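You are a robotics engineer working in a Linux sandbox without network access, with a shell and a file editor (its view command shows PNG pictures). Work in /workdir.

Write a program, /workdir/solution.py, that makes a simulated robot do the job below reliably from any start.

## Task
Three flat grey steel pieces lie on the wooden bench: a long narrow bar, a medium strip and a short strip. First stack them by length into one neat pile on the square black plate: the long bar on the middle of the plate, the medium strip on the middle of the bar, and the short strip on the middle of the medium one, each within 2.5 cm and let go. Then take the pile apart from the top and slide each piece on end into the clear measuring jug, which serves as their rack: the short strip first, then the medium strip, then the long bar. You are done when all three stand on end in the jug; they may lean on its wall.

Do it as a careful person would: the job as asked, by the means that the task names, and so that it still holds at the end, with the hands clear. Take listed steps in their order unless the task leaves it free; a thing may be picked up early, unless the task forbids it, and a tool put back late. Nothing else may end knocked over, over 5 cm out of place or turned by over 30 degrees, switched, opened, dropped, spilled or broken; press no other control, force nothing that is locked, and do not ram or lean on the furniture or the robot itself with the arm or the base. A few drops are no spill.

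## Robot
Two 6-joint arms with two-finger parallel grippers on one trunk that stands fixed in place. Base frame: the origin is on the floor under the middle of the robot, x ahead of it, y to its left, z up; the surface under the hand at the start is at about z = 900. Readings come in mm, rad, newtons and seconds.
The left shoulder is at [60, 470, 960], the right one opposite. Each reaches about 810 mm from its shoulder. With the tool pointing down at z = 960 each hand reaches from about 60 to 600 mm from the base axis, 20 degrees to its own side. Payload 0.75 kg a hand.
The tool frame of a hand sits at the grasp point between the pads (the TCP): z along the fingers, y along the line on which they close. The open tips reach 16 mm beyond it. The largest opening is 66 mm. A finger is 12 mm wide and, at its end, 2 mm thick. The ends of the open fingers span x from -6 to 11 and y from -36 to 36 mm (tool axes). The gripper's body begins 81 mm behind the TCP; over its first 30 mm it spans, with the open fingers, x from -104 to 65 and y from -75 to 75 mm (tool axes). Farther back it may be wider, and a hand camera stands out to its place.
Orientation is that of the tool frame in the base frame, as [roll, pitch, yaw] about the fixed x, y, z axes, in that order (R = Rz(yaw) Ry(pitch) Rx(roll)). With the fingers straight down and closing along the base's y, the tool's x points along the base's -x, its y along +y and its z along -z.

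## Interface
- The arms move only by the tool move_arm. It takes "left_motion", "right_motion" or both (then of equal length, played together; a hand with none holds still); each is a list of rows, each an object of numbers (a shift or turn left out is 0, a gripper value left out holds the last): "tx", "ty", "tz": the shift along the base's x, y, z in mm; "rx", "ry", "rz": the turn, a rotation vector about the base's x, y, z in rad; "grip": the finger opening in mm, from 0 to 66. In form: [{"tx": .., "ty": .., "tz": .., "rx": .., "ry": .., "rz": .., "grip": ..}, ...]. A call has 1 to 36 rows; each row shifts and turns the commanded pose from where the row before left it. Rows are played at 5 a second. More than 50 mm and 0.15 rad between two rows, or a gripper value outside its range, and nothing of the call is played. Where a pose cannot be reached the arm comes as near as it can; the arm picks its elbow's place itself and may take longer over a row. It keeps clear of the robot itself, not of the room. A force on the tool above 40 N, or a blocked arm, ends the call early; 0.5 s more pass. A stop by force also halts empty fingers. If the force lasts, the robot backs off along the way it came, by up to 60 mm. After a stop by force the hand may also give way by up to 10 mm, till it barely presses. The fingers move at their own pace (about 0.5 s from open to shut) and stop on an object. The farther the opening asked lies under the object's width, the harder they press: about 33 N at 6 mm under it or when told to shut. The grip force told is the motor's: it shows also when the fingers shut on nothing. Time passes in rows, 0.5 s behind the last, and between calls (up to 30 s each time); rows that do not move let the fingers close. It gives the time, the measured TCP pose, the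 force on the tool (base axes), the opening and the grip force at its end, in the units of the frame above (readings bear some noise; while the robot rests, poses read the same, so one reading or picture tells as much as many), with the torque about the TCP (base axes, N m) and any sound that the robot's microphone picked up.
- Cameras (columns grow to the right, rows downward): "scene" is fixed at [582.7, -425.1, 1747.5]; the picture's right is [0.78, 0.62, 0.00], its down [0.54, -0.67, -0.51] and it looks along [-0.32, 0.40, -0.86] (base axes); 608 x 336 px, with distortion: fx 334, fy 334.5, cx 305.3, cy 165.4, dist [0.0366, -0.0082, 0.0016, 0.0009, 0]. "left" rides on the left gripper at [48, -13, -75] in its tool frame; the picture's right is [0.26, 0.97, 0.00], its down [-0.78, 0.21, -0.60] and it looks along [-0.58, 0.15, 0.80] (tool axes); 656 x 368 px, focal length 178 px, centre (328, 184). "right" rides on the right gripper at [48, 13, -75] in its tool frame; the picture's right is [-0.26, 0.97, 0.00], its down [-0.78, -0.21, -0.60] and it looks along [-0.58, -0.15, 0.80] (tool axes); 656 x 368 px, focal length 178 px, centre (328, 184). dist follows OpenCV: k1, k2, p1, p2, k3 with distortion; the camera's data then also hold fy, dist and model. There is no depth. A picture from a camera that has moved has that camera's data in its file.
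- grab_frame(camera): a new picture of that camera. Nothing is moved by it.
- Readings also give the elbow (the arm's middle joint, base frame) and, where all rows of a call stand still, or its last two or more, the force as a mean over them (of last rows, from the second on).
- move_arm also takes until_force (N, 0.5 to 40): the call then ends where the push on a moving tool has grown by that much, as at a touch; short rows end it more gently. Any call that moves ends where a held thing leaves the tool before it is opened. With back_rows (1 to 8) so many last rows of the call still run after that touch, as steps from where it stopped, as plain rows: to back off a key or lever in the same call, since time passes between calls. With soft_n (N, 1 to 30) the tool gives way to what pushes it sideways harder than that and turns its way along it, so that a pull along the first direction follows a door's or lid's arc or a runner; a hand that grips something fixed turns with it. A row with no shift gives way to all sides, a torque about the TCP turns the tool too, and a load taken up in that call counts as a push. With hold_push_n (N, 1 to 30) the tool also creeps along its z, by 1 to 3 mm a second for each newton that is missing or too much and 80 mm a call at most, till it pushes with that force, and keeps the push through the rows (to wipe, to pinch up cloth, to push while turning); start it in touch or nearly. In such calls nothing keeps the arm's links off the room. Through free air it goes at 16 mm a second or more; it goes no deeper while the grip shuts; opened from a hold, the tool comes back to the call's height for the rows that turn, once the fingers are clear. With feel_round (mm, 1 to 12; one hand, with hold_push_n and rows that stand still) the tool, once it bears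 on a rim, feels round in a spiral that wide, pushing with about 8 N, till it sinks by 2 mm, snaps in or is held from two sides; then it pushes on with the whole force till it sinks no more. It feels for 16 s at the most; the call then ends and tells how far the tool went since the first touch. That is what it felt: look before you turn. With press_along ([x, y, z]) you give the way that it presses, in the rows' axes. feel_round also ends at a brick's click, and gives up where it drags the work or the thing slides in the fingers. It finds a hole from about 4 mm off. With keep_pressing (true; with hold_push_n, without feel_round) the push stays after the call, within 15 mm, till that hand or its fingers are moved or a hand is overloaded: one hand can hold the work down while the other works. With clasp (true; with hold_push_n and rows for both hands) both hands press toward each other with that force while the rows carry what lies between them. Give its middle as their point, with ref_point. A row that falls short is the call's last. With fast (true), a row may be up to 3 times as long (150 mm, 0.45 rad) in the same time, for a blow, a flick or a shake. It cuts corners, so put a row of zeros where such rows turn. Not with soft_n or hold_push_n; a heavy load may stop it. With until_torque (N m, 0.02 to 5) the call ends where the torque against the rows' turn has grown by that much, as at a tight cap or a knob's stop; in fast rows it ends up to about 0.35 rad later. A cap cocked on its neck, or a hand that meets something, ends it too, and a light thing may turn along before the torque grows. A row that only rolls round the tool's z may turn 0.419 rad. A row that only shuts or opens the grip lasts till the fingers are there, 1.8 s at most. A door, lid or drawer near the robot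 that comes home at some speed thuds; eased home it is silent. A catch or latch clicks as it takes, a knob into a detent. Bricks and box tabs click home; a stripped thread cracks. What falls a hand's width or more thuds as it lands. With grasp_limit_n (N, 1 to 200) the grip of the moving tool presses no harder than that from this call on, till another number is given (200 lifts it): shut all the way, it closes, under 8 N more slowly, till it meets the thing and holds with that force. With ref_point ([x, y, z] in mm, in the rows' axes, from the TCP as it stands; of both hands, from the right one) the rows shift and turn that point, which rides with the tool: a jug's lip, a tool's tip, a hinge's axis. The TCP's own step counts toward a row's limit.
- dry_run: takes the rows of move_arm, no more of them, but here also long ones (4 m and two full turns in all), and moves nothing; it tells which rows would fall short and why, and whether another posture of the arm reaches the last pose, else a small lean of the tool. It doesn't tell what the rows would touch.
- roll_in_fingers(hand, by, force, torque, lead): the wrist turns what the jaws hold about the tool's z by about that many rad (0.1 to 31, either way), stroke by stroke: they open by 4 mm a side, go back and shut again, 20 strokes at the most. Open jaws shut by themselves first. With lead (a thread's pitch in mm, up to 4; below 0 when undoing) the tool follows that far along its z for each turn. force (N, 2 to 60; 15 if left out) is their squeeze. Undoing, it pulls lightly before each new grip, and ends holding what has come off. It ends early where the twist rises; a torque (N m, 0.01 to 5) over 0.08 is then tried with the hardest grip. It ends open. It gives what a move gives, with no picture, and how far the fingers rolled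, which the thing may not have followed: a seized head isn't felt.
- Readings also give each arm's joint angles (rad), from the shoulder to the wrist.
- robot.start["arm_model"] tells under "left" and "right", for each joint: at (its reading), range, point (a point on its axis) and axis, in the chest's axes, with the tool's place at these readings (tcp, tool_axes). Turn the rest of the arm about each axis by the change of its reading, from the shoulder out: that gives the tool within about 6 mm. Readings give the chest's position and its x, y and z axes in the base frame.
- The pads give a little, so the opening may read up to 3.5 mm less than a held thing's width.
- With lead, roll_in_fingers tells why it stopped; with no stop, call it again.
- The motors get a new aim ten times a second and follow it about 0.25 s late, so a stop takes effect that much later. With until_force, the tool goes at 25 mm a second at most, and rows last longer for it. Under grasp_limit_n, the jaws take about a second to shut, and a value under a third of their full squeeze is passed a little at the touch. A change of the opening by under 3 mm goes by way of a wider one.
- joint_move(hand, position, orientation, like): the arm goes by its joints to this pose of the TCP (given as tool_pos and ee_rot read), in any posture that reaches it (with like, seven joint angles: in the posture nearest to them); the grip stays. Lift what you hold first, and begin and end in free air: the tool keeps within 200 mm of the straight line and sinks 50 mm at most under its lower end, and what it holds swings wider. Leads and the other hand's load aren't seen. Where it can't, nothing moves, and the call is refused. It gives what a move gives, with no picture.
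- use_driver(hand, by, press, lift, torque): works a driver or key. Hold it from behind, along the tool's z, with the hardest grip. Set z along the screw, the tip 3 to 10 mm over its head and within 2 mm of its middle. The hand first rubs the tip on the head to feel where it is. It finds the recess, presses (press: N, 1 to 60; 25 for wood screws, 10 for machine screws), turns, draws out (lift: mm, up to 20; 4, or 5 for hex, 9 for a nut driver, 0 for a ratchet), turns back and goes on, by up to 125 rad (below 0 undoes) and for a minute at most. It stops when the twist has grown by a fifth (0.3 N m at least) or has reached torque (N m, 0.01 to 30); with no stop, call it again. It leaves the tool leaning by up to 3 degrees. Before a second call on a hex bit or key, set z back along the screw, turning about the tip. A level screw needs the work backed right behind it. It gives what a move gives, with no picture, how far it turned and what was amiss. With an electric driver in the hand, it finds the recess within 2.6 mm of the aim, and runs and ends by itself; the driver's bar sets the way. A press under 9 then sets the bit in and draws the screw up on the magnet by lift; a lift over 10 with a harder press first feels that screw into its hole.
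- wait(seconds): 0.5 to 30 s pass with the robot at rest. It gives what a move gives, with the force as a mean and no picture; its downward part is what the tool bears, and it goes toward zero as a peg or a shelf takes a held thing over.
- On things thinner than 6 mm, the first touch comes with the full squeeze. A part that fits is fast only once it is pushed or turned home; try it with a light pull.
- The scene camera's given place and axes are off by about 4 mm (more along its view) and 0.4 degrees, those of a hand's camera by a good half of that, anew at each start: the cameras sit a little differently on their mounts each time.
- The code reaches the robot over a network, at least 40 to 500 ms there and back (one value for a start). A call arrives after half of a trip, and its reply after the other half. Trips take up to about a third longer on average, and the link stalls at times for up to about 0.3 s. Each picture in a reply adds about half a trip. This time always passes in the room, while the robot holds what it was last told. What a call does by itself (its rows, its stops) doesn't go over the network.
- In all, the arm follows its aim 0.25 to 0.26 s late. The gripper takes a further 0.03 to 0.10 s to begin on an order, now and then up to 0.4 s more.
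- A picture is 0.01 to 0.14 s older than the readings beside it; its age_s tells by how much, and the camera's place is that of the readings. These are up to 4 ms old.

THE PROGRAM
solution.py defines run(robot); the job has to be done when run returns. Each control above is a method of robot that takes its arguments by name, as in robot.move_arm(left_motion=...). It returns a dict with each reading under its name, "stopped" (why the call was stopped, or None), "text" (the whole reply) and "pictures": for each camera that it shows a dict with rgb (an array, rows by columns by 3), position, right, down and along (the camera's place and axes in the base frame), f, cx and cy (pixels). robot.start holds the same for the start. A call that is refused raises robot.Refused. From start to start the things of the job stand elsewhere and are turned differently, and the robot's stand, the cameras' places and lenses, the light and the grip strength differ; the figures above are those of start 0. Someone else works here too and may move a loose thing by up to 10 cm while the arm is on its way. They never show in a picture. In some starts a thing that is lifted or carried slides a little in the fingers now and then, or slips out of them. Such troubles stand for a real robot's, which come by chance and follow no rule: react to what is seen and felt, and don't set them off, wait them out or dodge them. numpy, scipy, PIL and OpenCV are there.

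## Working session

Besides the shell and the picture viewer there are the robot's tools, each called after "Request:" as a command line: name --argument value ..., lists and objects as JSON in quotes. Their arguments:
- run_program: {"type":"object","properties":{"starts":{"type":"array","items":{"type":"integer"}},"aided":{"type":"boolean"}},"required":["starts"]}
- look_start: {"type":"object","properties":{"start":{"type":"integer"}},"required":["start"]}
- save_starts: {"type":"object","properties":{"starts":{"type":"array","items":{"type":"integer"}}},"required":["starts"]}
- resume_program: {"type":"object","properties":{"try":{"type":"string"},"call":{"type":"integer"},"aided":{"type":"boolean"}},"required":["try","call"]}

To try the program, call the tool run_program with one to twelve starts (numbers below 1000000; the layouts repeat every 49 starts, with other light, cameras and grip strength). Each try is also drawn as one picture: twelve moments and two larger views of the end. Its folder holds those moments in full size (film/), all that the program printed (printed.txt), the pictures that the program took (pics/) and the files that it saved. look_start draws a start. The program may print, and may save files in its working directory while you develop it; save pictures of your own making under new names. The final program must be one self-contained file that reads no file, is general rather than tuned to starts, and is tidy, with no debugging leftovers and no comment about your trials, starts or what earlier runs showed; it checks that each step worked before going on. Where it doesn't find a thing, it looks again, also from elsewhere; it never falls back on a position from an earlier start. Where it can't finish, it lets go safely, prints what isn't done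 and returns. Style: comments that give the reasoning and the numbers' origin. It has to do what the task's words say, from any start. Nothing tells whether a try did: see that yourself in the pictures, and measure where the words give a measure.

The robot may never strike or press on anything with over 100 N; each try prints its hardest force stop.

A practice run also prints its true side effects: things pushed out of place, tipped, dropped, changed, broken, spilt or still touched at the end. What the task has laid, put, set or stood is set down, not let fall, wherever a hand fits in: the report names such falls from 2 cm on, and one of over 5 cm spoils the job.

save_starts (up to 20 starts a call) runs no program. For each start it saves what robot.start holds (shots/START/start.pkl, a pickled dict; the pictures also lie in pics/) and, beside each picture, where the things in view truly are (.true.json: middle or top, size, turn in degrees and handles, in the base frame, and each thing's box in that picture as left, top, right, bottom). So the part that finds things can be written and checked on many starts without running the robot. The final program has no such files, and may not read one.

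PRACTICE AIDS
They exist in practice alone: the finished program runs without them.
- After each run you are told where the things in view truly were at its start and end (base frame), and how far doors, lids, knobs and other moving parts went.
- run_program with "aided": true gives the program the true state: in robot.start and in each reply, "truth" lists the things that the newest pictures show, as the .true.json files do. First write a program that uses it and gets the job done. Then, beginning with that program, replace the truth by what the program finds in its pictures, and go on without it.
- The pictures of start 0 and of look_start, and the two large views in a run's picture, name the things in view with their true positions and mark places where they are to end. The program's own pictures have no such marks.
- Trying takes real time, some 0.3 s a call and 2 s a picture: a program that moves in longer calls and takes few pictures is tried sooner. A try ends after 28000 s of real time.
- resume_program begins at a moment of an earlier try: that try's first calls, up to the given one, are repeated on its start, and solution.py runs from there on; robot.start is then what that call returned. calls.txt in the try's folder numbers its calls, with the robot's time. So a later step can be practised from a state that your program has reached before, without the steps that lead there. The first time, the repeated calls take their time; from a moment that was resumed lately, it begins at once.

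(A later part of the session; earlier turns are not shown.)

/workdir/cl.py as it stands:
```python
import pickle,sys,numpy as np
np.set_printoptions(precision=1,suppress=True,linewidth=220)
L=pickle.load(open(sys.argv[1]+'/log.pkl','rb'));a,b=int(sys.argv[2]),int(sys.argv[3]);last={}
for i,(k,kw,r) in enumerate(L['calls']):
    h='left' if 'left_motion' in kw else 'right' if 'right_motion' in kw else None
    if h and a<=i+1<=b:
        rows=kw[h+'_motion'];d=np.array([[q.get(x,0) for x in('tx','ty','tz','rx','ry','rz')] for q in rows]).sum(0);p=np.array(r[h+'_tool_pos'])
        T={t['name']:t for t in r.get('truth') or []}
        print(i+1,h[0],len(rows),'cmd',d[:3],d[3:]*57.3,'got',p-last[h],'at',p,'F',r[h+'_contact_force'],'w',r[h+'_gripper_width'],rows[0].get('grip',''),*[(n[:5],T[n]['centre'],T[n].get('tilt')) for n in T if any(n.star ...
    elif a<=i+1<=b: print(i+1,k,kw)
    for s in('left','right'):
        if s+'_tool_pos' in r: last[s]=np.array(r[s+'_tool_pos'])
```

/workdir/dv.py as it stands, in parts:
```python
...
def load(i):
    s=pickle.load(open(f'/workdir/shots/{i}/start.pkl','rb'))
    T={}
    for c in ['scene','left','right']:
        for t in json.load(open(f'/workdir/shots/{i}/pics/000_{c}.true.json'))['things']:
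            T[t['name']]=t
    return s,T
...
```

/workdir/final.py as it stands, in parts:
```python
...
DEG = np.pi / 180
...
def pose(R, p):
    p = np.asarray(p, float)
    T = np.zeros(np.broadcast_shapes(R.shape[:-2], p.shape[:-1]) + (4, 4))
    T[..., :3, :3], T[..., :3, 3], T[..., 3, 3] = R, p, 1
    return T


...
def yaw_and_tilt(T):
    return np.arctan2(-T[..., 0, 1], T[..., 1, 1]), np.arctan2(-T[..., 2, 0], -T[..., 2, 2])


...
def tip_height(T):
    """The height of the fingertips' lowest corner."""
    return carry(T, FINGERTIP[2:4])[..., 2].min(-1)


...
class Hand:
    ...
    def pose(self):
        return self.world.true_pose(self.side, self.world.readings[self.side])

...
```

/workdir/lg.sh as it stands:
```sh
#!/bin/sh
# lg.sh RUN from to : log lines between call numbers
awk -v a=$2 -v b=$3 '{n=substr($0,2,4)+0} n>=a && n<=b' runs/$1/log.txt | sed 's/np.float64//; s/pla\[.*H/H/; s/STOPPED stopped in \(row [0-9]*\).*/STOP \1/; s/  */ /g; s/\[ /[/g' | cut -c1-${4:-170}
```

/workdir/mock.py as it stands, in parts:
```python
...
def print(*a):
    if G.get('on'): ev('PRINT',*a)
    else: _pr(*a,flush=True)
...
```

```bash
cd /workdir; ./lg.sh 018_start41 160 235
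```

```text
[160 216] travel right [313. 9. 961.] yt[60. 15.] off [-0.7 0.7 0.1] room 126 el 58
[161 216] look#22 right cam [-3.1 3.2 0. ] conf f,pla,sho seen sho H4 0.3s
[163 218] grip ((66.0),) -> 65.9
[172 225] lower -> 2.3 off [-0.2 -0.2 2.3] el 59
[173 225] look#23 right cam [-0.2 0.2 0.7] conf f,sho seen sho H4 0.2s
[174 227] grip (0, 200.0) -> 49.8
[176 230] put right ['plate', 'long bar', 'medium strip']
[179 236] travel right [555. -210. 987.] yt[30. 15.] off [-0.5 0.9 -0.5] room 144 el 48 held err [-4.8 -6.1 0.9] tilt 0 z [966.0, 975.0]
[180 236] look#24 right cam [1.7 -1.9 -0.5] conf pla=0.32/1 lon=0.25/74 med=0.25/44 seen H4 2.5s
[181 236] look#25 scene cam [0.1 -0. 0. ] conf jug,lon,pla med=0.49/30 seen lon,pla H4 0.8s
[189 245] lower -> 0.7 off [0.8 0.1 0.5] el 50 held err [-2.3 -7.8 0.5] tilt 0 z [924.0, 933.0]
[189 245] let_go right
[190 246] grip (66,) -> 65.5
[193 249] grip (66.0,) -> 65.5
[194 249] look#26 right cam [-0.2 -0.2 0.6] conf f,pla,sho seen sho H4 0.4s
[194 249] racking left -39
[194 249] relay? short strip ['12.03', 'right', 'middle', '']
[194 249] pick right short strip 0.00 
[195 258] travel right [552. -213. 987.] yt[30. 20.] off [0.2 -0.1 0.1] room 151 el 56
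[196 258] look#27 right cam [0.1 0. 0. ] conf f,pla,sho seen sho H4 0.4s
[197 260] grip (6,) -> 5.6
[205 266] lower -> 3.1 off [2.6 -0.4 3.2] el 56
[207 269] grip ((66.0),) -> 66.2
[214 274] lower -> None off [0.3 0. -1.5] el 57
[215 274] look#28 right cam [-1. -0.1 0.4] conf f,sho seen sho H4 0.4s
[216 276] grip (0, 200.0) -> 49.8
[218 279] STOP row 2
[220 282] STOP row 3
[222 284] STOP row 3
[224 288] STOP row 3
[225 289] PRINT Trying again: the right arm is blocked.
[225 289] free_hands 
[226 290] grip (66.0,) -> 65.8
[228 292] STOP row 2
[231 296] STOP row 1
[233 299] STOP row 2
```

```bash
cd /workdir; export OMP_NUM_THREADS=1; python cl.py runs/018_start41 212 262 | cut -c1-170; python - <<'EOF'
import pickle,numpy as np
L=pickle.load(open('runs/018_start41/log.pkl','rb'))
for i in (217,219,221,227): print(L['calls'][i][2]['stopped'], np.round(np.degrees(L['calls'][i][2]['right_joint angles']),1))
print(L['calls'][217][2]['text'])
EOF
```

```text
212 r 1 cmd [ 1.9 -0.8 -2.5] [-0.3 -0.3 -0.4] got [ 1.9  0.2 -2.3] at [ 567.  -192.6  947.1] F [-19.3, -11.6, -2.3] w 66.2 
213 r 1 cmd [-2.1 -3.3 -8.4] [ 0.2  0.9 -0.5] got [ 0.8  0.8 -1.2] at [ 567.8 -191.8  945.9] F [5.3, 3.5, 6.8] w 66.2 
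214 r 1 cmd [-1.3 -1.  -1.6] [-0.4  0.3  0.6] got [-0.3 -0.4 -2.8] at [ 567.5 -192.2  943.1] F [0.0, 1.3, 4.2] w 66.2 
215 grab_frame {'camera': 'right'}
216 r 1 cmd [0 0 0] [0. 0. 0.] got [-0.2  0.1 -0.5] at [ 567.3 -192.1  942.6] F [-1.4, -0.2, 4.1] w 49.8 0.0
217 r 4 cmd [-8.8 -5.7 61.1] [ 1.5 -2.9 -0.1] got [-11.7  -7.9   1.2] at [ 555.6 -200.   943.8] F [14.8, 7.9, -21.1] w 49.8 
218 r 2 cmd [-5.   1.6 40.2] [ 1.5 -2.9  0. ] got [0.6 1.8 4.2] at [ 556.2 -198.2  948. ] F [-0.2, 0.0, -3.0] w 49.8 
219 wait {'seconds': 1}
220 r 3 cmd [-6.9 -2.8 55.2] [ 2.8 -4.1 -0. ] got [-2.4 -0.8 -4.9] at [ 553.6 -199.5  942.3] F [-9.6, -4.8, -5.1] w 49.8 
221 wait {'seconds': 1}
222 r 3 cmd [-3.2 -2.5 62.2] [ 2.8 -5.  -0.4] got [-0.5 -0.5  0. ] at [ 553.1 -200.   942.3] F [-9.4, -4.0, -4.6] w 49.8 
223 wait {'seconds': 1}
224 r 3 cmd [-3.2 -1.1 62.2] [ 3.1 -5.   0.4] got [-0.6  0.6  0. ] at [ 552.5 -199.4  942.3] F [-8.7, -4.4, -5.6] w 49.8 
225 wait {'seconds': 1}
226 l 1 cmd [0 0 0] [0. 0. 0.] got [0. 0. 0.] at [ 299.8  549.6 1180.8] F [0.6, 0.1, 1.5] w 65.8 66.0
227 r 4 cmd [-10.6  -6.5  51. ] [ 0.8 -1.4 -0.2] got [-11.7  -6.    3.1] at [ 540.8 -205.4  945.3] F [9.0, 5.5, -21.4] w 49.8 
228 r 2 cmd [-0.9 -0.7 39.6] [ 2. -3. -0.] got [1.3 0.5 4.1] at [ 542.1 -204.9  949.4] F [5.1, 2.3, -1.1] w 49.8 
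229 wait {'seconds': 1}
230 r 3 cmd [-4.4 -0.6 56.8] [ 2.2 -4.7  0.3] got [-1.6  0.2  0.3] at [ 540.4 -205.1  948.4] F [26.6, 14.1, -22.2] w 49.8 
231 r 1 cmd [ 0.6 -2.6 36.5] [ 1.9 -3.4 -0.6] got [-0.1 -1.   0.6] at [ 540.3 -206.1  949. ] F [-5.2, -2.9, -6.0] w 49.8 
232 wait {'seconds': 1}
233 r 2 cmd [-0.6 -0.1 57.4] [ 3.6 -5.6 -0. ] got [-0.4  0.1 -3. ] at [ 539.8 -206.   945.1] F [-9.1, -4.4, -6.5] w 49.8 
234 wait {'seconds': 1}
235 r 2 cmd [-0.2 -0.1 60.8] [ 3.5 -5.6 -0.1] got [1.2 2.  5.8] at [ 540.9 -204.1  950.6] F [16.7, 10.0, -22.8] w 49.8 
236 r 1 cmd [-2.4 -5.2 28.3] [ 1.  -3.1 -0.1] got [ 0.3 -2.4 -2.4] at [ 541.2 -206.5  948.2] F [-11.1, -6.7, -9.0] w 49.8 
237 wait {'seconds': 1}
238 r 2 cmd [-5.1  0.5 51.9] [ 2.7 -5.2 -0.2] got [-1.9  1.3 -3.7] at [ 539.2 -205.1  944. ] F [-9.4, -4.3, -5.7] w 49.8 
239 wait {'seconds': 1}
240 r 2 cmd [ 0.9 -1.9 62.7] [ 3.2 -6.3 -0.1] got [ 0.9 -1.6 -0.1] at [ 540.  -206.9  942.7] F [-7.7, -4.0, -5.1] w 49.8 
241 wait {'seconds': 1}
242 r 2 cmd [ 0.3 -0.2 63.2] [ 3.4 -6.3 -0.1] got [ 1.2  0.3 -0.4] at [ 540.9 -206.7  941.9] F [-4.7, -2.6, -5.0] w 49.8 
243 wait {'seconds': 1}
244 l 1 cmd [0 0 0] [0. 0. 0.] got [0. 0. 0.] at [ 299.9  549.7 1180.8] F [-0.5, 0.1, 0.5] w 65.8 66.0
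245 r 4 cmd [-8.3 -5.3 51.6] [ 0.8 -1.4 -0.3] got [-8.7 -5.4  8. ] at [ 532.2 -212.2  949.8] F [7.6, 4.1, -20.6] w 49.8 
246 r 2 cmd [-0.6  0.6 35.8] [ 1.8 -2.5  0.3] got [ 2.8  4.  16.1] at [ 535.  -208.2  965.9] F [25.4, 12.8, -22.5] w 49.8 
247 r 1 cmd [-3.1 -4.6 14.2] [ 0.4 -1.6 -0.1] got [ 0.3 -1.6 -1.3] at [ 535.3 -209.8  964.6] F [-6.2, -4.1, -6.7] w 49.8 
248 wait {'seconds': 1}
249 r 1 cmd [-6.9 -2.1 36.7] [ 1.5 -3.4 -0.3] got [-5.2 -0.6 -9.4] at [ 530.  -210.5  953.9] F [-9.0, -4.6, -7.3] w 49.8 
250 wait {'seconds': 1}
251 r 2 cmd [ 1.8 -2.2 52.4] [ 2.7 -5.3  0.4] got [ 2.7 -0.2  5.9] at [ 532.7 -210.8  959.4] F [15.9, 9.5, -19.5] w 49.8 
252 r 1 cmd [-3.  -1.8 20.8] [ 1.5 -1.9 -0.1] got [ 0.8 -1.2 -0.7] at [ 533.5 -212.   958.7] F [-4.9, -2.1, -6.1] w 49.8 
253 wait {'seconds': 1}
254 r 2 cmd [-3.1  2.5 48.2] [ 2.5 -4.9 -0. ] got [-0.9  1.7  0.8] at [ 532.5 -210.6  958.4] F [22.2, 11.8, -18.1] w 49.8 
255 r 1 cmd [-1.4 -5.1 21.4] [ 1.4 -2.1 -0. ] got [-0.1  0.3 -1.2] at [ 532.4 -210.3  957.2] F [-4.9, -2.2, -6.6] w 49.8 
256 wait {'seconds': 1}
257 r 2 cmd [-1.3 -1.3 48.9] [ 3.  -4.8 -0.1] got [-0.1 -0.2 -1.5] at [ 532.3 -210.8  954.8] F [-5.3, -2.6, -6.3] w 49.8 
258 wait {'seconds': 1}
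259 r 2 cmd [-0.3 -2.2 52. ] [ 2.6 -5.3 -0.3] got [ 0.7 -1.3 -0.7] at [ 532.8 -211.9  953.1] F [-2.7, 0.0, -5.4] w 49.8 
260 wait {'seconds': 1}
261 r 2 cmd [-1.5  0.2 53.7] [ 3.3 -5.1  0.2] got [-0.7  1.3 -0.3] at [ 532.  -210.7  951.8] F [-0.3, -0.5, -3.3] w 49.8 
262 wait {'seconds': 1}
stopped in row 2 (right hand): the force on the tool passed its limit at 40 N (the readings are from after the stop); the commanded pose is now the measured one [28.6 31.7  0.  67.1  0.4 63.4 -0.9]
stopped in row 3 (right hand): the force on the tool passed its limit at 40 N (the readings are from after the stop); the commanded pose is now the measured one [28.6 31.7  0.  68.   0.5 63.1 -0.9]
stopped in row 3 (right hand): the force on the tool passed its limit at 40 N (the readings are from after the stop); the commanded pose is now the measured one [28.6 31.6  0.  68.1  0.2 63.2 -0.3]
stopped in row 2 (right hand): the force on the tool passed its limit at 40 N (the readings are from after the stop); the commanded pose is now the measured one [28.4 31.3  0.  66.7  1.1 68.6 -0.9]
clock: 278.9
left_tool_pos: [299.7, 549.4, 1181.3]
left_ee_rot: [-3.012, 0.309, -2.972]
left_contact_force: [2.3, 1.3, 5.7]
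left_wrist_torque: [-0.19, 0.4, -0.06]
left_gripper_width: 65.8
left_finger_force: 0.0
left_joint angles: [-0.492, -0.452, 0.0, 1.634, 0.222, 1.705, -0.286]
left_elbow: [-6.7, 433.9, 1257.1]
right_tool_pos: [556.2, -198.2, 948.0]
right_ee_rot: [3.14, 0.31, -2.63]
right_contact_force: [-0.2, 0.0, -3.0]
right_wrist_torque: [0.07, -0.22, -0.01]
right_gripper_width: 49.8
right_finger_force: 23.7
right_joint angles: [0.499, 0.553, 0.0, 1.171, 0.007, 1.107, -0.016]
right_elbow: [242.6, -368.9, 1185.3]
right joints allow a turn about the tool's z of: [2.967, -2.967]
chest position: [0.1, 0.1, 959.9]
chest axes: [[1.0, 0.0, -0.0002], [0.0, 1.0, 0.0001], [0.0002, -0.0001, 1.0]]
stops so far: 1, the hardest at 40 N
stopped in row 2 (right hand): the force on the tool passed its limit at 40 N (the readings are from after the stop); the commanded pose is now the measured one
```

```bash
cd /workdir; export OMP_NUM_THREADS=1; python cl.py runs/018_start41 188 212 | cut -c1-150;  python cl.py runs/018_start41 263 290 | cut -c1-150
```

```text
188 r 1 cmd [-2.9  0.  -5.6] [-0.4  0.8  0.2] got [ 0.3  0.1 -0.1] at [ 567.8 -191.9  944.9] F [7.7, 5.4, 5.7] w 49.8 
189 r 1 cmd [0.  0.  4.2] [0. 0. 0.] got [ 0.   0.  -0.2] at [ 567.8 -191.9  944.7] F [3.3, 1.3, 0.6] w 49.8 
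190 r 1 cmd [0 0 0] [0. 0. 0.] got [-1.  -0.8 -0.4] at [ 566.8 -192.7  944.3] F [-16.9, -8.4, -5.8] w 65.5 66.0
191 r 4 cmd [-7.3 -6.4 50.7] [ 0.8 -1.5 -0.3] got [-6.3 -3.9 32. ] at [ 560.5 -196.6  976.3] F [-5.0, -0.8, -9.7] w 65.5 
192 r 2 cmd [-4.  -2.7 10.9] [ 0.  -0.1 -0.3] got [-3.3 -1.9 12. ] at [ 557.2 -198.5  988.3] F [-3.4, -1.5, -9.5] w 65.5 
193 r 1 cmd [0 0 0] [0. 0. 0.] got [ 0.  -0.2  0.6] at [ 557.2 -198.7  988.9] F [-2.4, -2.2, -9.1] w 65.5 66.0
194 grab_frame {'camera': 'right'}
195 r 2 cmd [-4.2 -1.8 -8.3] [ 2.1 -3.6  0.9] got [-2.6 -1.5 -2.4] at [ 554.6 -200.2  986.5] F [21.0, 12.8, 4.3] w 65.5 
196 grab_frame {'camera': 'right'}
197 r 1 cmd [0 0 0] [0. 0. 0.] got [-0.7 -0.7 -0.2] at [ 553.9 -200.9  986.3] F [7.5, 4.1, -3.5] w 5.6 6.0
198 r 1 cmd [  7.1   8.4 -24.6] [-0.2  1.2 -0.2] got [ 3.1  3.6 -8.7] at [ 557.  -197.3  977.6] F [-19.2, -10.2, -5.4] w 5.6 
199 r 1 cmd [ 6.   0.3 -9.9] [-0.5 -0.  -0.2] got [ 4.9  0.9 -9.7] at [ 561.9 -196.4  967.9] F [-19.5, -11.5, -3.6] w 5.6 
200 r 1 cmd [ 3.7  1.8 -9.9] [0.4 0.2 0.4] got [  3.5   3.2 -10.2] at [ 565.4 -193.2  957.7] F [-17.0, -8.4, -1.8] w 5.6 
201 r 1 cmd [-2.7 -1.7 -8.4] [-0.3  0.7 -0.1] got [ 0.7  1.  -2.8] at [ 566.1 -192.2  954.9] F [5.4, 4.0, 6.7] w 5.6 
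202 r 1 cmd [ 0.6 -0.4 -2.5] [-0.5 -0.1 -0.1] got [-0.2 -0.4 -2.2] at [ 565.9 -192.6  952.7] F [-17.2, -9.0, 0.8] w 5.4 
203 r 1 cmd [4.6 2.4 3.5] [ 0.4 -0.8 -0.1] got [ 2.9 -0.2  0.2] at [ 568.8 -192.8  952.9] F [-19.4, -10.8, -0.7] w 5.5 
204 r 1 cmd [-4.6 -1.4 -8.5] [-0.1  1.2  0.5] got [1.4 0.2 0. ] at [ 570.2 -192.6  952.9] F [15.6, 8.8, 15.2] w 5.5 
205 r 1 cmd [0.  0.  4.1] [0. 0. 0.] got [-0.1  0.   0.1] at [ 570.1 -192.6  953. ] F [3.4, 1.3, 7.5] w 5.5 
206 r 5 cmd [-10.2  -6.5  57.7] [ 1.1 -2.3 -0.2] got [-13.   -6.2  28.8] at [ 557.1 -198.8  981.8] F [-2.8, -1.8, -10.1] w 5.5 
207 r 1 cmd [0 0 0] [0. 0. 0.] got [-0.3 -0.1  2.6] at [ 556.8 -198.9  984.4] F [-1.8, -1.1, -9.2] w 66.2 66.0
208 r 1 cmd [ -1.1   3.5 -29.1] [-1.   1.4 -0. ] got [  0.4   1.1 -10.4] at [ 557.2 -197.8  974. ] F [10.6, 5.2, 5.7] w 66.2 
209 r 1 cmd [ 7.2  3.7 -6.4] [ 0.2 -0.5 -0.2] got [ 2.6  2.6 -6.4] at [ 559.8 -195.2  967.6] F [-19.0, -11.3, -4.1] w 66.2 
210 r 1 cmd [  1.9  -4.2 -15.9] [-0.3  0.7 -0.6] got [ 3.9 -0.3 -9.4] at [ 563.7 -195.5  958.2] F [5.2, 2.8, 6.7] w 66.2 
211 r 1 cmd [ 3.   7.3 -1.5] [ 0.3 -0.3  0.8] got [ 1.4  2.7 -8.8] at [ 565.1 -192.8  949.4] F [-19.6, -11.3, -1.9] w 66.2 
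212 r 1 cmd [ 1.9 -0.8 -2.5] [-0.3 -0.3 -0.4] got [ 1.9  0.2 -2.3] at [ 567.  -192.6  947.1] F [-19.3, -11.6, -2.3] w 66.2 
263 l 1 cmd [0 0 0] [0. 0. 0.] got [0. 0. 0.] at [ 299.9  549.7 1180.9] F [0.2, 0.3, 0.2] w 65.8 66.0
264 r 4 cmd [-6.6 -4.5 51.8] [ 0.8 -1.4 -0.4] got [-6.1 -4.  19.8] at [ 525.7 -215.   970.4] F [-0.2, -0.2, -18.6] w 49.8 
265 r 2 cmd [ 0.4  0.9 24.7] [ 1.3 -1.5  0.2] got [ 2.5  1.4 14.6] at [ 528.2 -213.6  985. ] F [9.8, 5.1, -19.4] w 49.8 
266 r 1 cmd [ 0.1 -1.6  8.4] [ 0.3 -1.2  0. ] got [ 0.8 -0.2  2.2] at [ 529.  -213.8  987.2] F [14.2, 8.2, -18.9] w 49.8 
267 r 1 cmd [-2.6 -0.   6.3] [ 0.7 -0.4  0.2] got [ 0.2  0.4 -2.3] at [ 529.2 -213.4  984.9] F [-9.4, -5.2, -7.6] w 49.8 
268 wait {'seconds': 1}
269 r 1 cmd [-6.  -2.9 25.1] [ 1.  -2.1  0.2] got [-2.6 -2.1 -4.7] at [ 526.6 -215.6  979.8] F [34.1, 17.8, -5.0] w 49.8 
270 r 1 cmd [ 2.8  2.9 20.7] [ 1.8 -2.3  0.2] got [0.2 1.7 1.7] at [ 526.8 -213.9  981.5] F [17.6, 9.4, -18.0] w 49.8 
271 r 1 cmd [ 0.  -2.4 13.3] [ 0.2 -1.3 -0.7] got [ 3.3 -0.4  7.5] at [ 530.1 -214.3  989. ] F [24.8, 11.9, -19.6] w 49.8 
272 r 3 cmd [-22.1 -22.4  -2.3] [ 0.9 -2.3 -9.5] got [-1.4 -2.9 -6.1] at [ 528.7 -217.2  982.9] F [-24.0, -13.7, -16.2] w 49.8 
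273 wait {'seconds': 1}
274 r 3 cmd [-22.9 -21.4  24.4] [ 2.6 -4.8 -9.7] got [ -5.8  -4.8 -20.6] at [ 523.2 -221.1  961.9] F [-25.8, -13.9, -15.8] w 49.8 
275 wait {'seconds': 1}
276 r 4 cmd [-17.9 -17.1  45.5] [ 3.6 -6.8 -7.1] got [-1.6 -2.2 -6.4] at [ 521.9 -223.1  955.2] F [-23.8, -12.4, -14.5] w 49.7 
277 wait {'seconds': 1}
278 r 4 cmd [-16.7 -15.2  52. ] [ 4.1 -7.2 -6.3] got [ 0.4 -2.6  1.6] at [ 522.6 -225.5  956.8] F [-21.2, -10.3, -9.3] w 49.7 
279 wait {'seconds': 1}
280 l 1 cmd [0 0 0] [0. 0. 0.] got [0. 0. 0.] at [ 299.9  549.7 1181. ] F [0.4, -1.3, -0.4] w 65.8 66.0
281 r 4 cmd [-5.9 -0.8 52.3] [ 0.8 -1.5  0.1] got [-4.4 -0.6 28.7] at [ 519.  -225.2  984. ] F [-1.6, -2.8, -13.6] w 49.7 
282 r 2 cmd [ 2.4 -1.1 15.5] [ 0.3 -1.1 -0.2] got [ 3.2  0.9 18.3] at [ 522.2 -224.3 1002.3] F [-4.4, -2.7, -13.7] w 49.7 
283 r 4 cmd [-15.7 -32.3 -13.3] [  2.3  -3.2 -10.4] got [-15.5 -29.   -6.8] at [ 506.7 -253.3  995.5] F [22.4, 11.6, 1.7] w 49.7 
284 r 5 cmd [-40.8 -48.4 -16.8] [  1.8  -6.6 -29.7] got [-41.7 -51.6 -10.7] at [ 465.  -304.9  984.8] F [17.4, 8.4, 0.0] w 49.7 
285 r 4 cmd [ -3.7 -16.6 -38.4] [ -1.5  -2.8 -15.2] got [ -6.6 -15.9 -21.9] at [ 458.4 -320.8  962.9] F [2.6, 3.2, 3.3] w 49.7 
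286 grab_frame {'camera': 'right'}
287 r 1 cmd [  2.3   0.4 -10.2] [0.2 0.7 0.6] got [ 2.5 -0.6 -9.3] at [ 460.9 -321.4  953.6] F [3.6, 2.5, 3.6] w 49.7 
288 r 1 cmd [ 3.8 -2.2 -9.6] [-0.3 -0.4 -0.2] got [ 4.   0.2 -9.5] at [ 464.9 -321.2  944.1] F [2.4, 3.1, 4.1] w 49.7 
289 r 1 cmd [ 2.2 -3.2 -9.9] [ 0.1 -0.1  0. ] got [ 2.  -2.8 -8.3] at [ 466.9 -324.   935.8] F [2.3, 2.5, 5.8] w 49.8 
290 r 1 cmd [ 2.8 -1.8 -9.9] [-0.   0.2  0.1] got [  2.6  -1.9 -10.3] at [ 469.5 -325.9  925.5] F [2.6, 3.4, 6.0] w 49.8 
```

View /workdir/runs/018_start41/film.png

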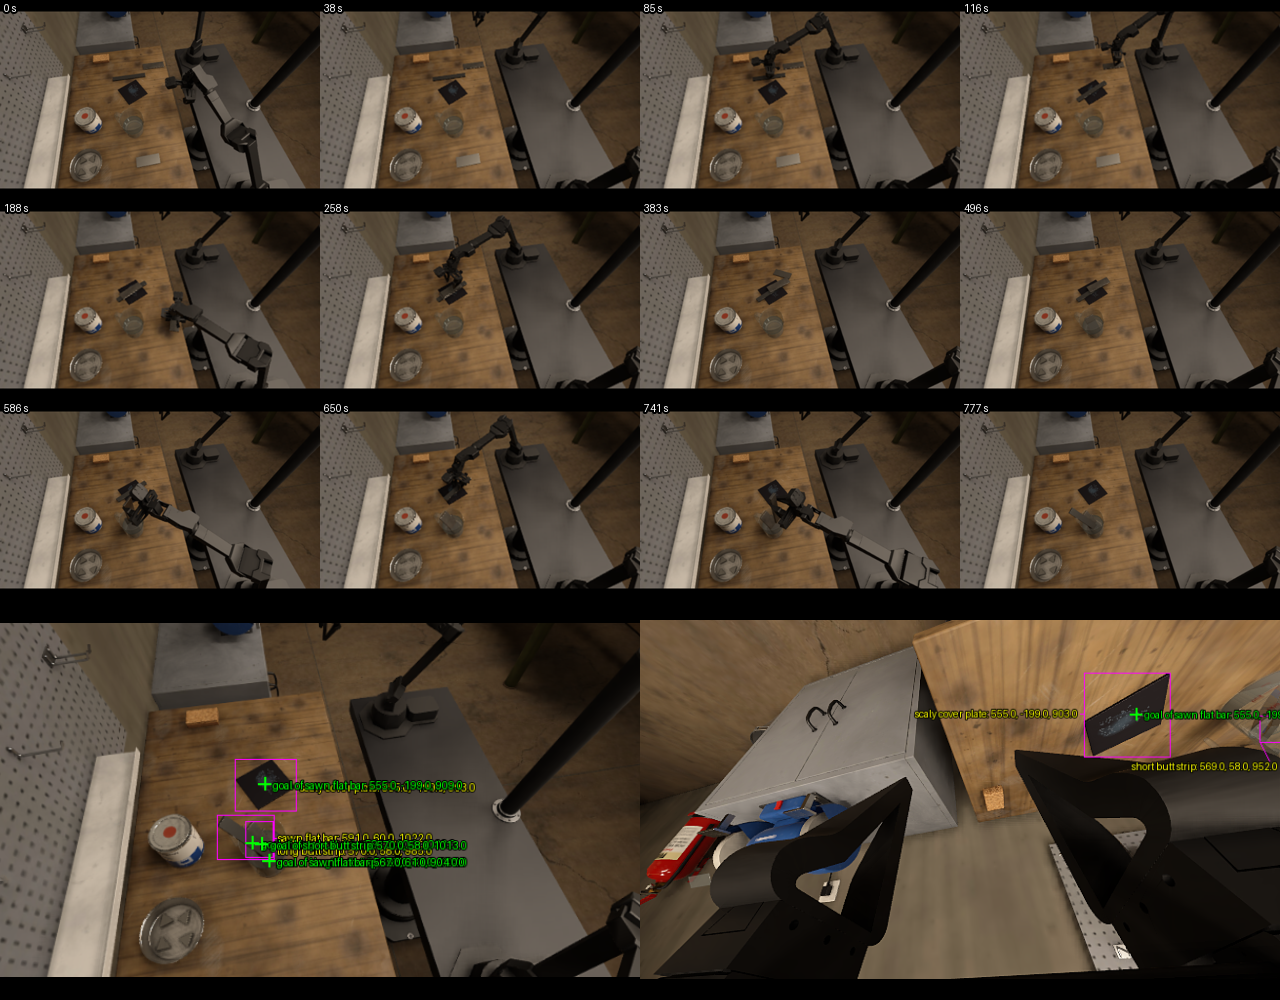

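```bash
cd /workdir; export OMP_NUM_THREADS=1; python - <<'EOF'
import pickle,numpy as np
for run,idx in (('018_start41',(214,215,216,245,264,281,285)),('018_start17',(199,200,201,202,203,204,230,236,372,373,374,375,376,377,378,455,456,457,458,459,460,466,724,725,726,727,728,729,730,746))):
    L=pickle.load(open(f'runs/{run}/log.pkl','rb'))
    for i in idx:
        k,kw,r=L['calls'][i];T={t['name']:t for t in r.get('truth') or []}
        print(run[-2:],i+1,k[:4],r.get('right_tool_pos'),r.get('right_contact_force',[0])[-1],r.get('right_gripper_width'),*[(n[:5],T[n]['foot_top_z']) for n in('short butt strip','long butt strip','sawn flat bar','scaly cover plate') if n in T])
EOF
./lg.sh 018_start17 183 204; ./lg.sh 018_start17 318 380 | grep -v STOP;  ./lg.sh 018_start17 708 732 | grep -v STOP
```

```text
41 215 grab None 0 None ('short', [924.0, 932.0]) ('long ', [916.0, 924.0]) ('sawn ', [906.0, 916.0]) ('scaly', [900.0, 906.0])
41 216 move [567.3, -192.1, 942.6] 4.1 49.8 ('short', [924.0, 932.0]) ('long ', [916.0, 924.0]) ('sawn ', [906.0, 916.0]) ('scaly', [900.0, 906.0])
41 217 move [555.6, -200.0, 943.8] -21.1 49.8 ('short', [924.0, 934.0]) ('long ', [916.0, 926.0]) ('sawn ', [906.0, 916.0]) ('scaly', [900.0, 906.0])
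41 246 move [535.0, -208.2, 965.9] -22.5 49.8 ('short', [946.0, 957.0]) ('long ', [938.0, 950.0]) ('sawn ', [906.0, 916.0]) ('scaly', [900.0, 906.0])
41 265 move [528.2, -213.6, 985.0] -19.4 49.8 ('short', [963.0, 981.0]) ('long ', [954.0, 974.0]) ('sawn ', [906.0, 916.0]) ('scaly', [900.0, 906.0])
41 282 move [522.2, -224.3, 1002.3] -13.7 49.7 ('short', [984.0, 995.0]) ('long ', [916.0, 924.0]) ('sawn ', [906.0, 916.0]) ('scaly', [900.0, 906.0])
41 286 grab None 0 None ('short', [925.0, 972.0]) ('long ', [916.0, 924.0]) ('sawn ', [906.0, 916.0]) ('scaly', [900.0, 906.0])
17 200 move [615.1, -98.7, 945.6] 4.6 66.1 ('short', [924.0, 932.0]) ('long ', [916.0, 924.0]) ('sawn ', [906.0, 916.0]) ('scaly', [900.0, 906.0])
17 201 move [615.1, -98.7, 944.1] -0.2 66.1 ('short', [924.0, 932.0]) ('long ', [916.0, 924.0]) ('sawn ', [906.0, 916.0]) ('scaly', [900.0, 906.0])
17 202 move [617.4, -96.1, 940.9] -1.8 66.1 ('short', [924.0, 932.0]) ('long ', [916.0, 924.0]) ('sawn ', [906.0, 916.0]) ('scaly', [900.0, 906.0])
17 203 move [620.4, -95.1, 936.6] -0.1 66.1 ('short', [924.0, 932.0]) ('long ', [916.0, 924.0]) ('sawn ', [906.0, 916.0]) ('scaly', [900.0, 906.0])
17 204 grab None 0 None ('short', [924.0, 932.0]) ('long ', [916.0, 924.0]) ('sawn ', [906.0, 916.0]) ('scaly', [900.0, 906.0])
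17 205 move [619.7, -93.5, 936.6] -0.4 50.0 ('short', [924.0, 932.0]) ('long ', [916.0, 924.0]) ('sawn ', [906.0, 916.0]) ('scaly', [900.0, 906.0])
17 231 move [591.6, -111.8, 943.2] -26.7 50.0 ('short', [930.0, 939.0]) ('long ', [922.0, 932.0]) ('sawn ', [906.0, 916.0]) ('scaly', [900.0, 906.0])
17 237 move [593.1, -111.8, 943.1] -25.3 50.0 ('short', [929.0, 939.0]) ('long ', [921.0, 932.0]) ('sawn ', [906.0, 916.0]) ('scaly', [900.0, 906.0])
17 373 move [521.0, -91.8, 954.9] 0.2 65.8 ('short', [900.0, 922.0]) ('long ', [900.0, 919.0]) ('sawn ', [906.0, 916.0]) ('scaly', [900.0, 906.0])
17 374 move [518.7, -92.9, 949.4] -4.6 65.8 ('short', [900.0, 922.0]) ('long ', [900.0, 919.0]) ('sawn ', [906.0, 916.0]) ('scaly', [900.0, 906.0])
17 375 move [522.4, -88.1, 940.8] -1.7 65.8 ('short', [900.0, 922.0]) ('long ', [900.0, 919.0]) ('sawn ', [906.0, 916.0]) ('scaly', [900.0, 906.0])
17 376 move [527.3, -89.1, 935.3] -2.5 65.8 ('short', [900.0, 922.0]) ('long ', [900.0, 919.0]) ('sawn ', [906.0, 916.0]) ('scaly', [900.0, 906.0])
17 377 move [527.7, -86.2, 934.1] 6.0 65.8 ('short', [900.0, 922.0]) ('long ', [900.0, 919.0]) ('sawn ', [906.0, 916.0]) ('scaly', [900.0, 906.0])
17 378 move [526.7, -86.8, 930.2] 2.7 65.8 ('short', [900.0, 922.0]) ('long ', [900.0, 919.0]) ('sawn ', [906.0, 916.0]) ('scaly', [900.0, 906.0])
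17 379 move [530.0, -86.5, 929.6] -3.0 65.8 ('short', [900.0, 922.0]) ('long ', [900.0, 919.0]) ('sawn ', [906.0, 916.0]) ('scaly', [900.0, 906.0])
17 456 move [490.1, -98.7, 967.3] -3.4 65.5 ('short', [900.0, 921.0]) ('long ', [900.0, 916.0]) ('sawn ', [906.0, 916.0]) ('scaly', [900.0, 906.0])
17 457 move [489.4, -101.0, 960.2] 1.8 65.5 ('short', [900.0, 921.0]) ('long ', [900.0, 916.0]) ('sawn ', [906.0, 916.0]) ('scaly', [900.0, 906.0])
17 458 move [492.6, -98.9, 949.9] 4.8 65.5 ('short', [900.0, 921.0]) ('long ', [900.0, 916.0]) ('sawn ', [906.0, 916.0]) ('scaly', [900.0, 906.0])
17 459 move [495.6, -97.3, 941.1] 7.9 65.5 ('short', [900.0, 921.0]) ('long ', [900.0, 916.0]) ('sawn ', [906.0, 916.0]) ('scaly', [900.0, 906.0])
17 460 move [499.4, -96.4, 932.0] 2.9 65.5 ('short', [900.0, 921.0]) ('long ', [900.0, 916.0]) ('sawn ', [906.0, 916.0]) ('scaly', [900.0, 906.0])
17 461 move [499.4, -94.3, 930.8] 4.9 65.5 ('short', [900.0, 921.0]) ('long ', [900.0, 916.0]) ('sawn ', [906.0, 916.0]) ('scaly', [900.0, 906.0])
17 467 wait [485.3, -104.2, 943.4] 0.1 50.0 ('short', [900.0, 932.0]) ('long ', [904.0, 949.0]) ('sawn ', [906.0, 916.0]) ('scaly', [900.0, 906.0])
17 725 move [596.8, -115.5, 953.2] -5.0 46.4 ('short', [904.0, 1004.0]) ('long ', [904.0, 1034.0]) ('sawn ', [906.0, 916.0]) ('scaly', [900.0, 906.0])
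17 726 move [601.4, -109.4, 946.9] -1.4 46.4 ('short', [904.0, 1004.0]) ('long ', [904.0, 1034.0]) ('sawn ', [906.0, 916.0]) ('scaly', [900.0, 906.0])
17 727 move [606.9, -105.8, 936.6] -1.1 46.4 ('short', [904.0, 1004.0]) ('long ', [904.0, 1034.0]) ('sawn ', [906.0, 916.0]) ('scaly', [900.0, 906.0])
17 728 move [611.8, -102.3, 928.0] -0.7 46.4 ('short', [904.0, 1004.0]) ('long ', [904.0, 1034.0]) ('sawn ', [906.0, 916.0]) ('scaly', [900.0, 906.0])
17 729 move [615.4, -99.8, 925.3] -1.6 46.4 ('short', [904.0, 1004.0]) ('long ', [904.0, 1034.0]) ('sawn ', [906.0, 916.0]) ('scaly', [900.0, 906.0])
17 730 move [616.7, -99.0, 923.6] -0.6 46.4 ('short', [904.0, 1004.0]) ('long ', [904.0, 1034.0]) ('sawn ', [906.0, 916.0]) ('scaly', [900.0, 906.0])
17 731 move [617.9, -98.3, 924.5] 1.8 46.4 ('short', [904.0, 1004.0]) ('long ', [904.0, 1034.0]) ('sawn ', [906.0, 916.0]) ('scaly', [900.0, 906.0])
17 747 move [569.2, -130.4, 933.9] -8.1 29.8 ('long ', [904.0, 1034.0]) ('sawn ', [917.0, 930.0]) ('scaly', [900.0, 906.0])
[183 273] look#23 right cam [-0.7 -0.5 0.9] conf f,jug,pla,sho seen sho H3 0.3s
[183 273] racking left -52
[183 273] relay? short strip ['47.44', 'right', 'middle', '']
[183 273] pick right short strip 0.00 
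[185 284] travel right [587. -121. 975.] yt[35. 45.] off [-1.8 -0.7 -3.4] room 216 el 58
[186 284] look#24 right cam [0.2 0.1 0.2] conf f,pla,sho seen sho H3 0.3s
[188 287] grip (6,) -> 6.0
[194 293] lower -> 3.0 off [-0.2 0.3 3.1] el 47
[196 296] grip ((66.0),) -> 66.1
[203 303] lower -> None off [-1. -1.2 -0.6] el 49
[204 303] look#25 right cam [0.2 -0. 0.5] conf f,sho seen sho H3 0.5s
[318 487] look#31 left cam [-2. -0.8 0.1] conf f,lon,med,pla med=0.70/112 seen med H3 0.7s
[318 487] relay? medium strip ['12.43', 'right', 'middle', '']
[318 487] pick right medium strip 0.00 
[321 502] travel left [300. 560. 1180.] yt[-0. 20.] off [0.2 -1.1 -0.9] room 385 el 83
[324 510] travel right [501. -97. 969.] yt[26. 25.] off [1.3 -1.5 0.5] room 186 el 51
[325 510] look#32 right cam [-0. 3.9 -4.8] conf f,lon med=0.56/2 seen med H3 1.0s
[328 514] grip (6,) -> 5.3
[336 522] lower -> 4.2 off [2. 1.1 3.8] el 48
[338 525] grip ((65.5),) -> 65.3
[344 532] lower -> None off [-2.4 -2.5 0. ] el 50
[345 532] look#33 right cam [0.5 -0.4 1.1] conf f,lon med=0.51/2 seen med H3 1.0s
[346 534] grip (0, 200.0) -> 0.0
[346 534] PRINT Trying again: the fingers have missed the medium strip.
[346 534] free_hands 
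[347 535] grip (66.0,) -> 65.7
[348 537] grip (66.0,) -> 65.9
[351 540] grip (66.0,) -> 65.9
[351 540] take_stock 
[354 547] travel right [300. -560. 1180.] yt[-0. 20.] off [-0.5 -0.9 2.6] room 713 el 82
[355 547] look#34 scene cam [-0.3 -0.1 -0. ] conf jug,lon,med,pla,sho seen jug,lon,med,pla,sho H3 0.2s
[355 547] relay? medium strip ['12.00', 'right', 'middle', '']
[355 547] pick right medium strip 0.00 
[358 561] travel right [501. -98. 969.] yt[27. 25.] off [1.6 -0.3 -1. ] room 184 el 52
[359 561] look#35 right cam [-1.1 1. -0.4] conf f,lon med=0.56/2 seen med H3 0.9s
[360 563] grip (6,) -> 6.1
[370 573] lower -> -5.7 off [-0.4 0.2 -5.3] el 50
[372 576] grip ((65.5),) -> 65.8
[380 584] lower -> None off [-0.1 0.6 -3.7] el 50
[708 1071] look#66 scene cam [0. 0.1 0. ] conf jug,lon,pla seen jug H3 0.1s
[708 1071] relay? long bar ['40.26', 'right', 'middle', '']
[708 1071] pick right long bar 0.00 
[711 1087] travel right [582. -119. 960.] yt[36. 40.] off [-0.1 -1.2 0.5] room 211 el 54
[712 1087] look#67 right cam [-1.8 3.6 -0.2] conf f,lon seen lon H3 0.3s
[714 1090] grip (6,) -> 6.1
[723 1100] lower -> 0.5 off [-1.5 -1.2 0.6] el 45
[725 1103] grip ((46.0),) -> 46.4
[732 1110] lower -> None off [0.5 0.8 -1.1] el 45
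```

```bash
cd /workdir; export OMP_NUM_THREADS=1; cat > t16.py <<'EOF'
import sys,re,glob,pickle,numpy as np
exec(open('final.py').read())
for run in sorted(sum([glob.glob(f'runs/{a}*') for a in sys.argv[1:]],[])):
    try: lines=open(run+'/log.txt').read().split('\n');L=pickle.load(open(run+'/log.pkl','rb'))
    except Exception: continue
    out=[];cur=None
    for k,l in enumerate(lines):
        m=re.search(r'pick +(\w+) (\w+) \w+ (\S+)',l)
        if m: cur=m.groups();ph=[];n0=k
        if cur and 'lower ->' in l: ph.append((int(l[1:4]),l.split('->')[1].split()[0],float(re.search(r'off \[(.*?)\]',l).group(1).split()[2])))
        if cur and re.search(r'grip \(0,',l):
            def tip(c):
                r=L['calls'][c-1][2];T=pose(Rotation.from_euler('xyz',r[cur[0]+'_ee_rot']).as_matrix(),r[cur[0]+'_tool_pos']);return tip_height(T),yaw_and_tilt(T)[1]/DEG
            c=int(l[1:4])
            if len(ph)==2: out.append(f"{cur[1][:3]}{'E' if float(cur[2]) else 'M'} t{tip(c)[1]:.0f} top{ph[0][1]} end{ph[1][2]} depth {tip(ph[0][0])[0]-tip(c)[0]:.1f}")
            else: out.append(f"b{ph[0][1]}")
            cur=None
    print(run[5:],' | '.join(out))
EOF
python t16.py 012 013 017 018
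```

```text
013_start0 b0.4 | b-0.4 | b0.5 | b1.0 | b1.4 | b1.0 | b0.8 | b1.2
013_start13 b0.0 | b-0.5 | b1.6 | shoE t40 top1.9 end0.2 depth 6.5 | medE t35 top1.7 end-5.5 depth 12.8 | lonE t30 top1.5 end0.2 depth 9.0
013_start17 b2.5 | b2.9
013_start5 b2.4 | b2.0 | b0.6 | b0.6 | shoE t28 top0.8 end-2.8 depth 8.7 | medE t28 top0.5 end-0.7 depth 6.4 | lonE t18 top1.2 end0.0 depth 8.8
017_start0 b0.3 | b-0.0 | b0.9 | b0.8 | shoM t41 top0.4 end0.5 depth 6.5 | b1.0 | medE t6 top0.8 end0.2 depth 7.5 | lonE t6 top0.9 end0.2 depth 9.4
017_start17 b2.7 | b2.5 | b2.0 | b2.9 | shoM t43 top2.8 end-0.6 depth 8.0 | b1.1
017_start32 b1.6 | b1.5 | b1.5 | b1.8 | shoM t16 top1.7 end0.5 depth 6.6 | b0.6 | medM t16 top1.7 end-0.1 depth 7.4 | b0.4 | lonM t16 top1.8 end0.1 depth 10.2 | b0.3
017_start6 b1.0 | b1.2 | b1.8 | shoE t44 top2.0 end0.2 depth 11.5 | medE t44 top1.7 end0.4 depth 8.3
018_start1 b1.4 | b1.7 | b1.5 | shoE t18 top0.9 end-0.3 depth 8.5 | medE t13 top1.2 end-0.5 depth 8.6 | lonE t7 top1.1 end-0.9 depth 9.9
018_start17 b1.9 | b2.6 | b1.6 | b2.7 | shoM t43 top3.0 end-0.6 depth 9.0 | medM t23 top4.2 end0.0 depth 8.2 | medM t24 top-5.7 end-3.7 depth 5.2 | medM t18 top-3.7 end-1.3 depth 5.0 | b2.3 | medM t8 top1.9 end-0.1 depth 2.5 | b0.5 | b0.2 | lonM t38 top0.5 end-1.1 depth 9.2 | b2.5 | b-1.0
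018_start41 b2.7 | b2.0 | b-0.8 | b2.3 | shoM t21 top3.1 end-1.5 depth 10.4 | b1.6 | b1.0 | medM t11 top2.6 end0.2 depth 7.6 | b-0.3 | lonM t17 top2.5 end0.2 depth 9.8 | b0.6
018_start6 b0.7 | b1.0 | b1.3 | b0.9 | shoM t40 top0.2 end-0.1 depth 5.9 | b1.0 | medM t39 top0.9 end-2.8 depth 10.0 | b1.0 | lonM t40 top1.0 end0.5 depth 7.8 | b0.2
```

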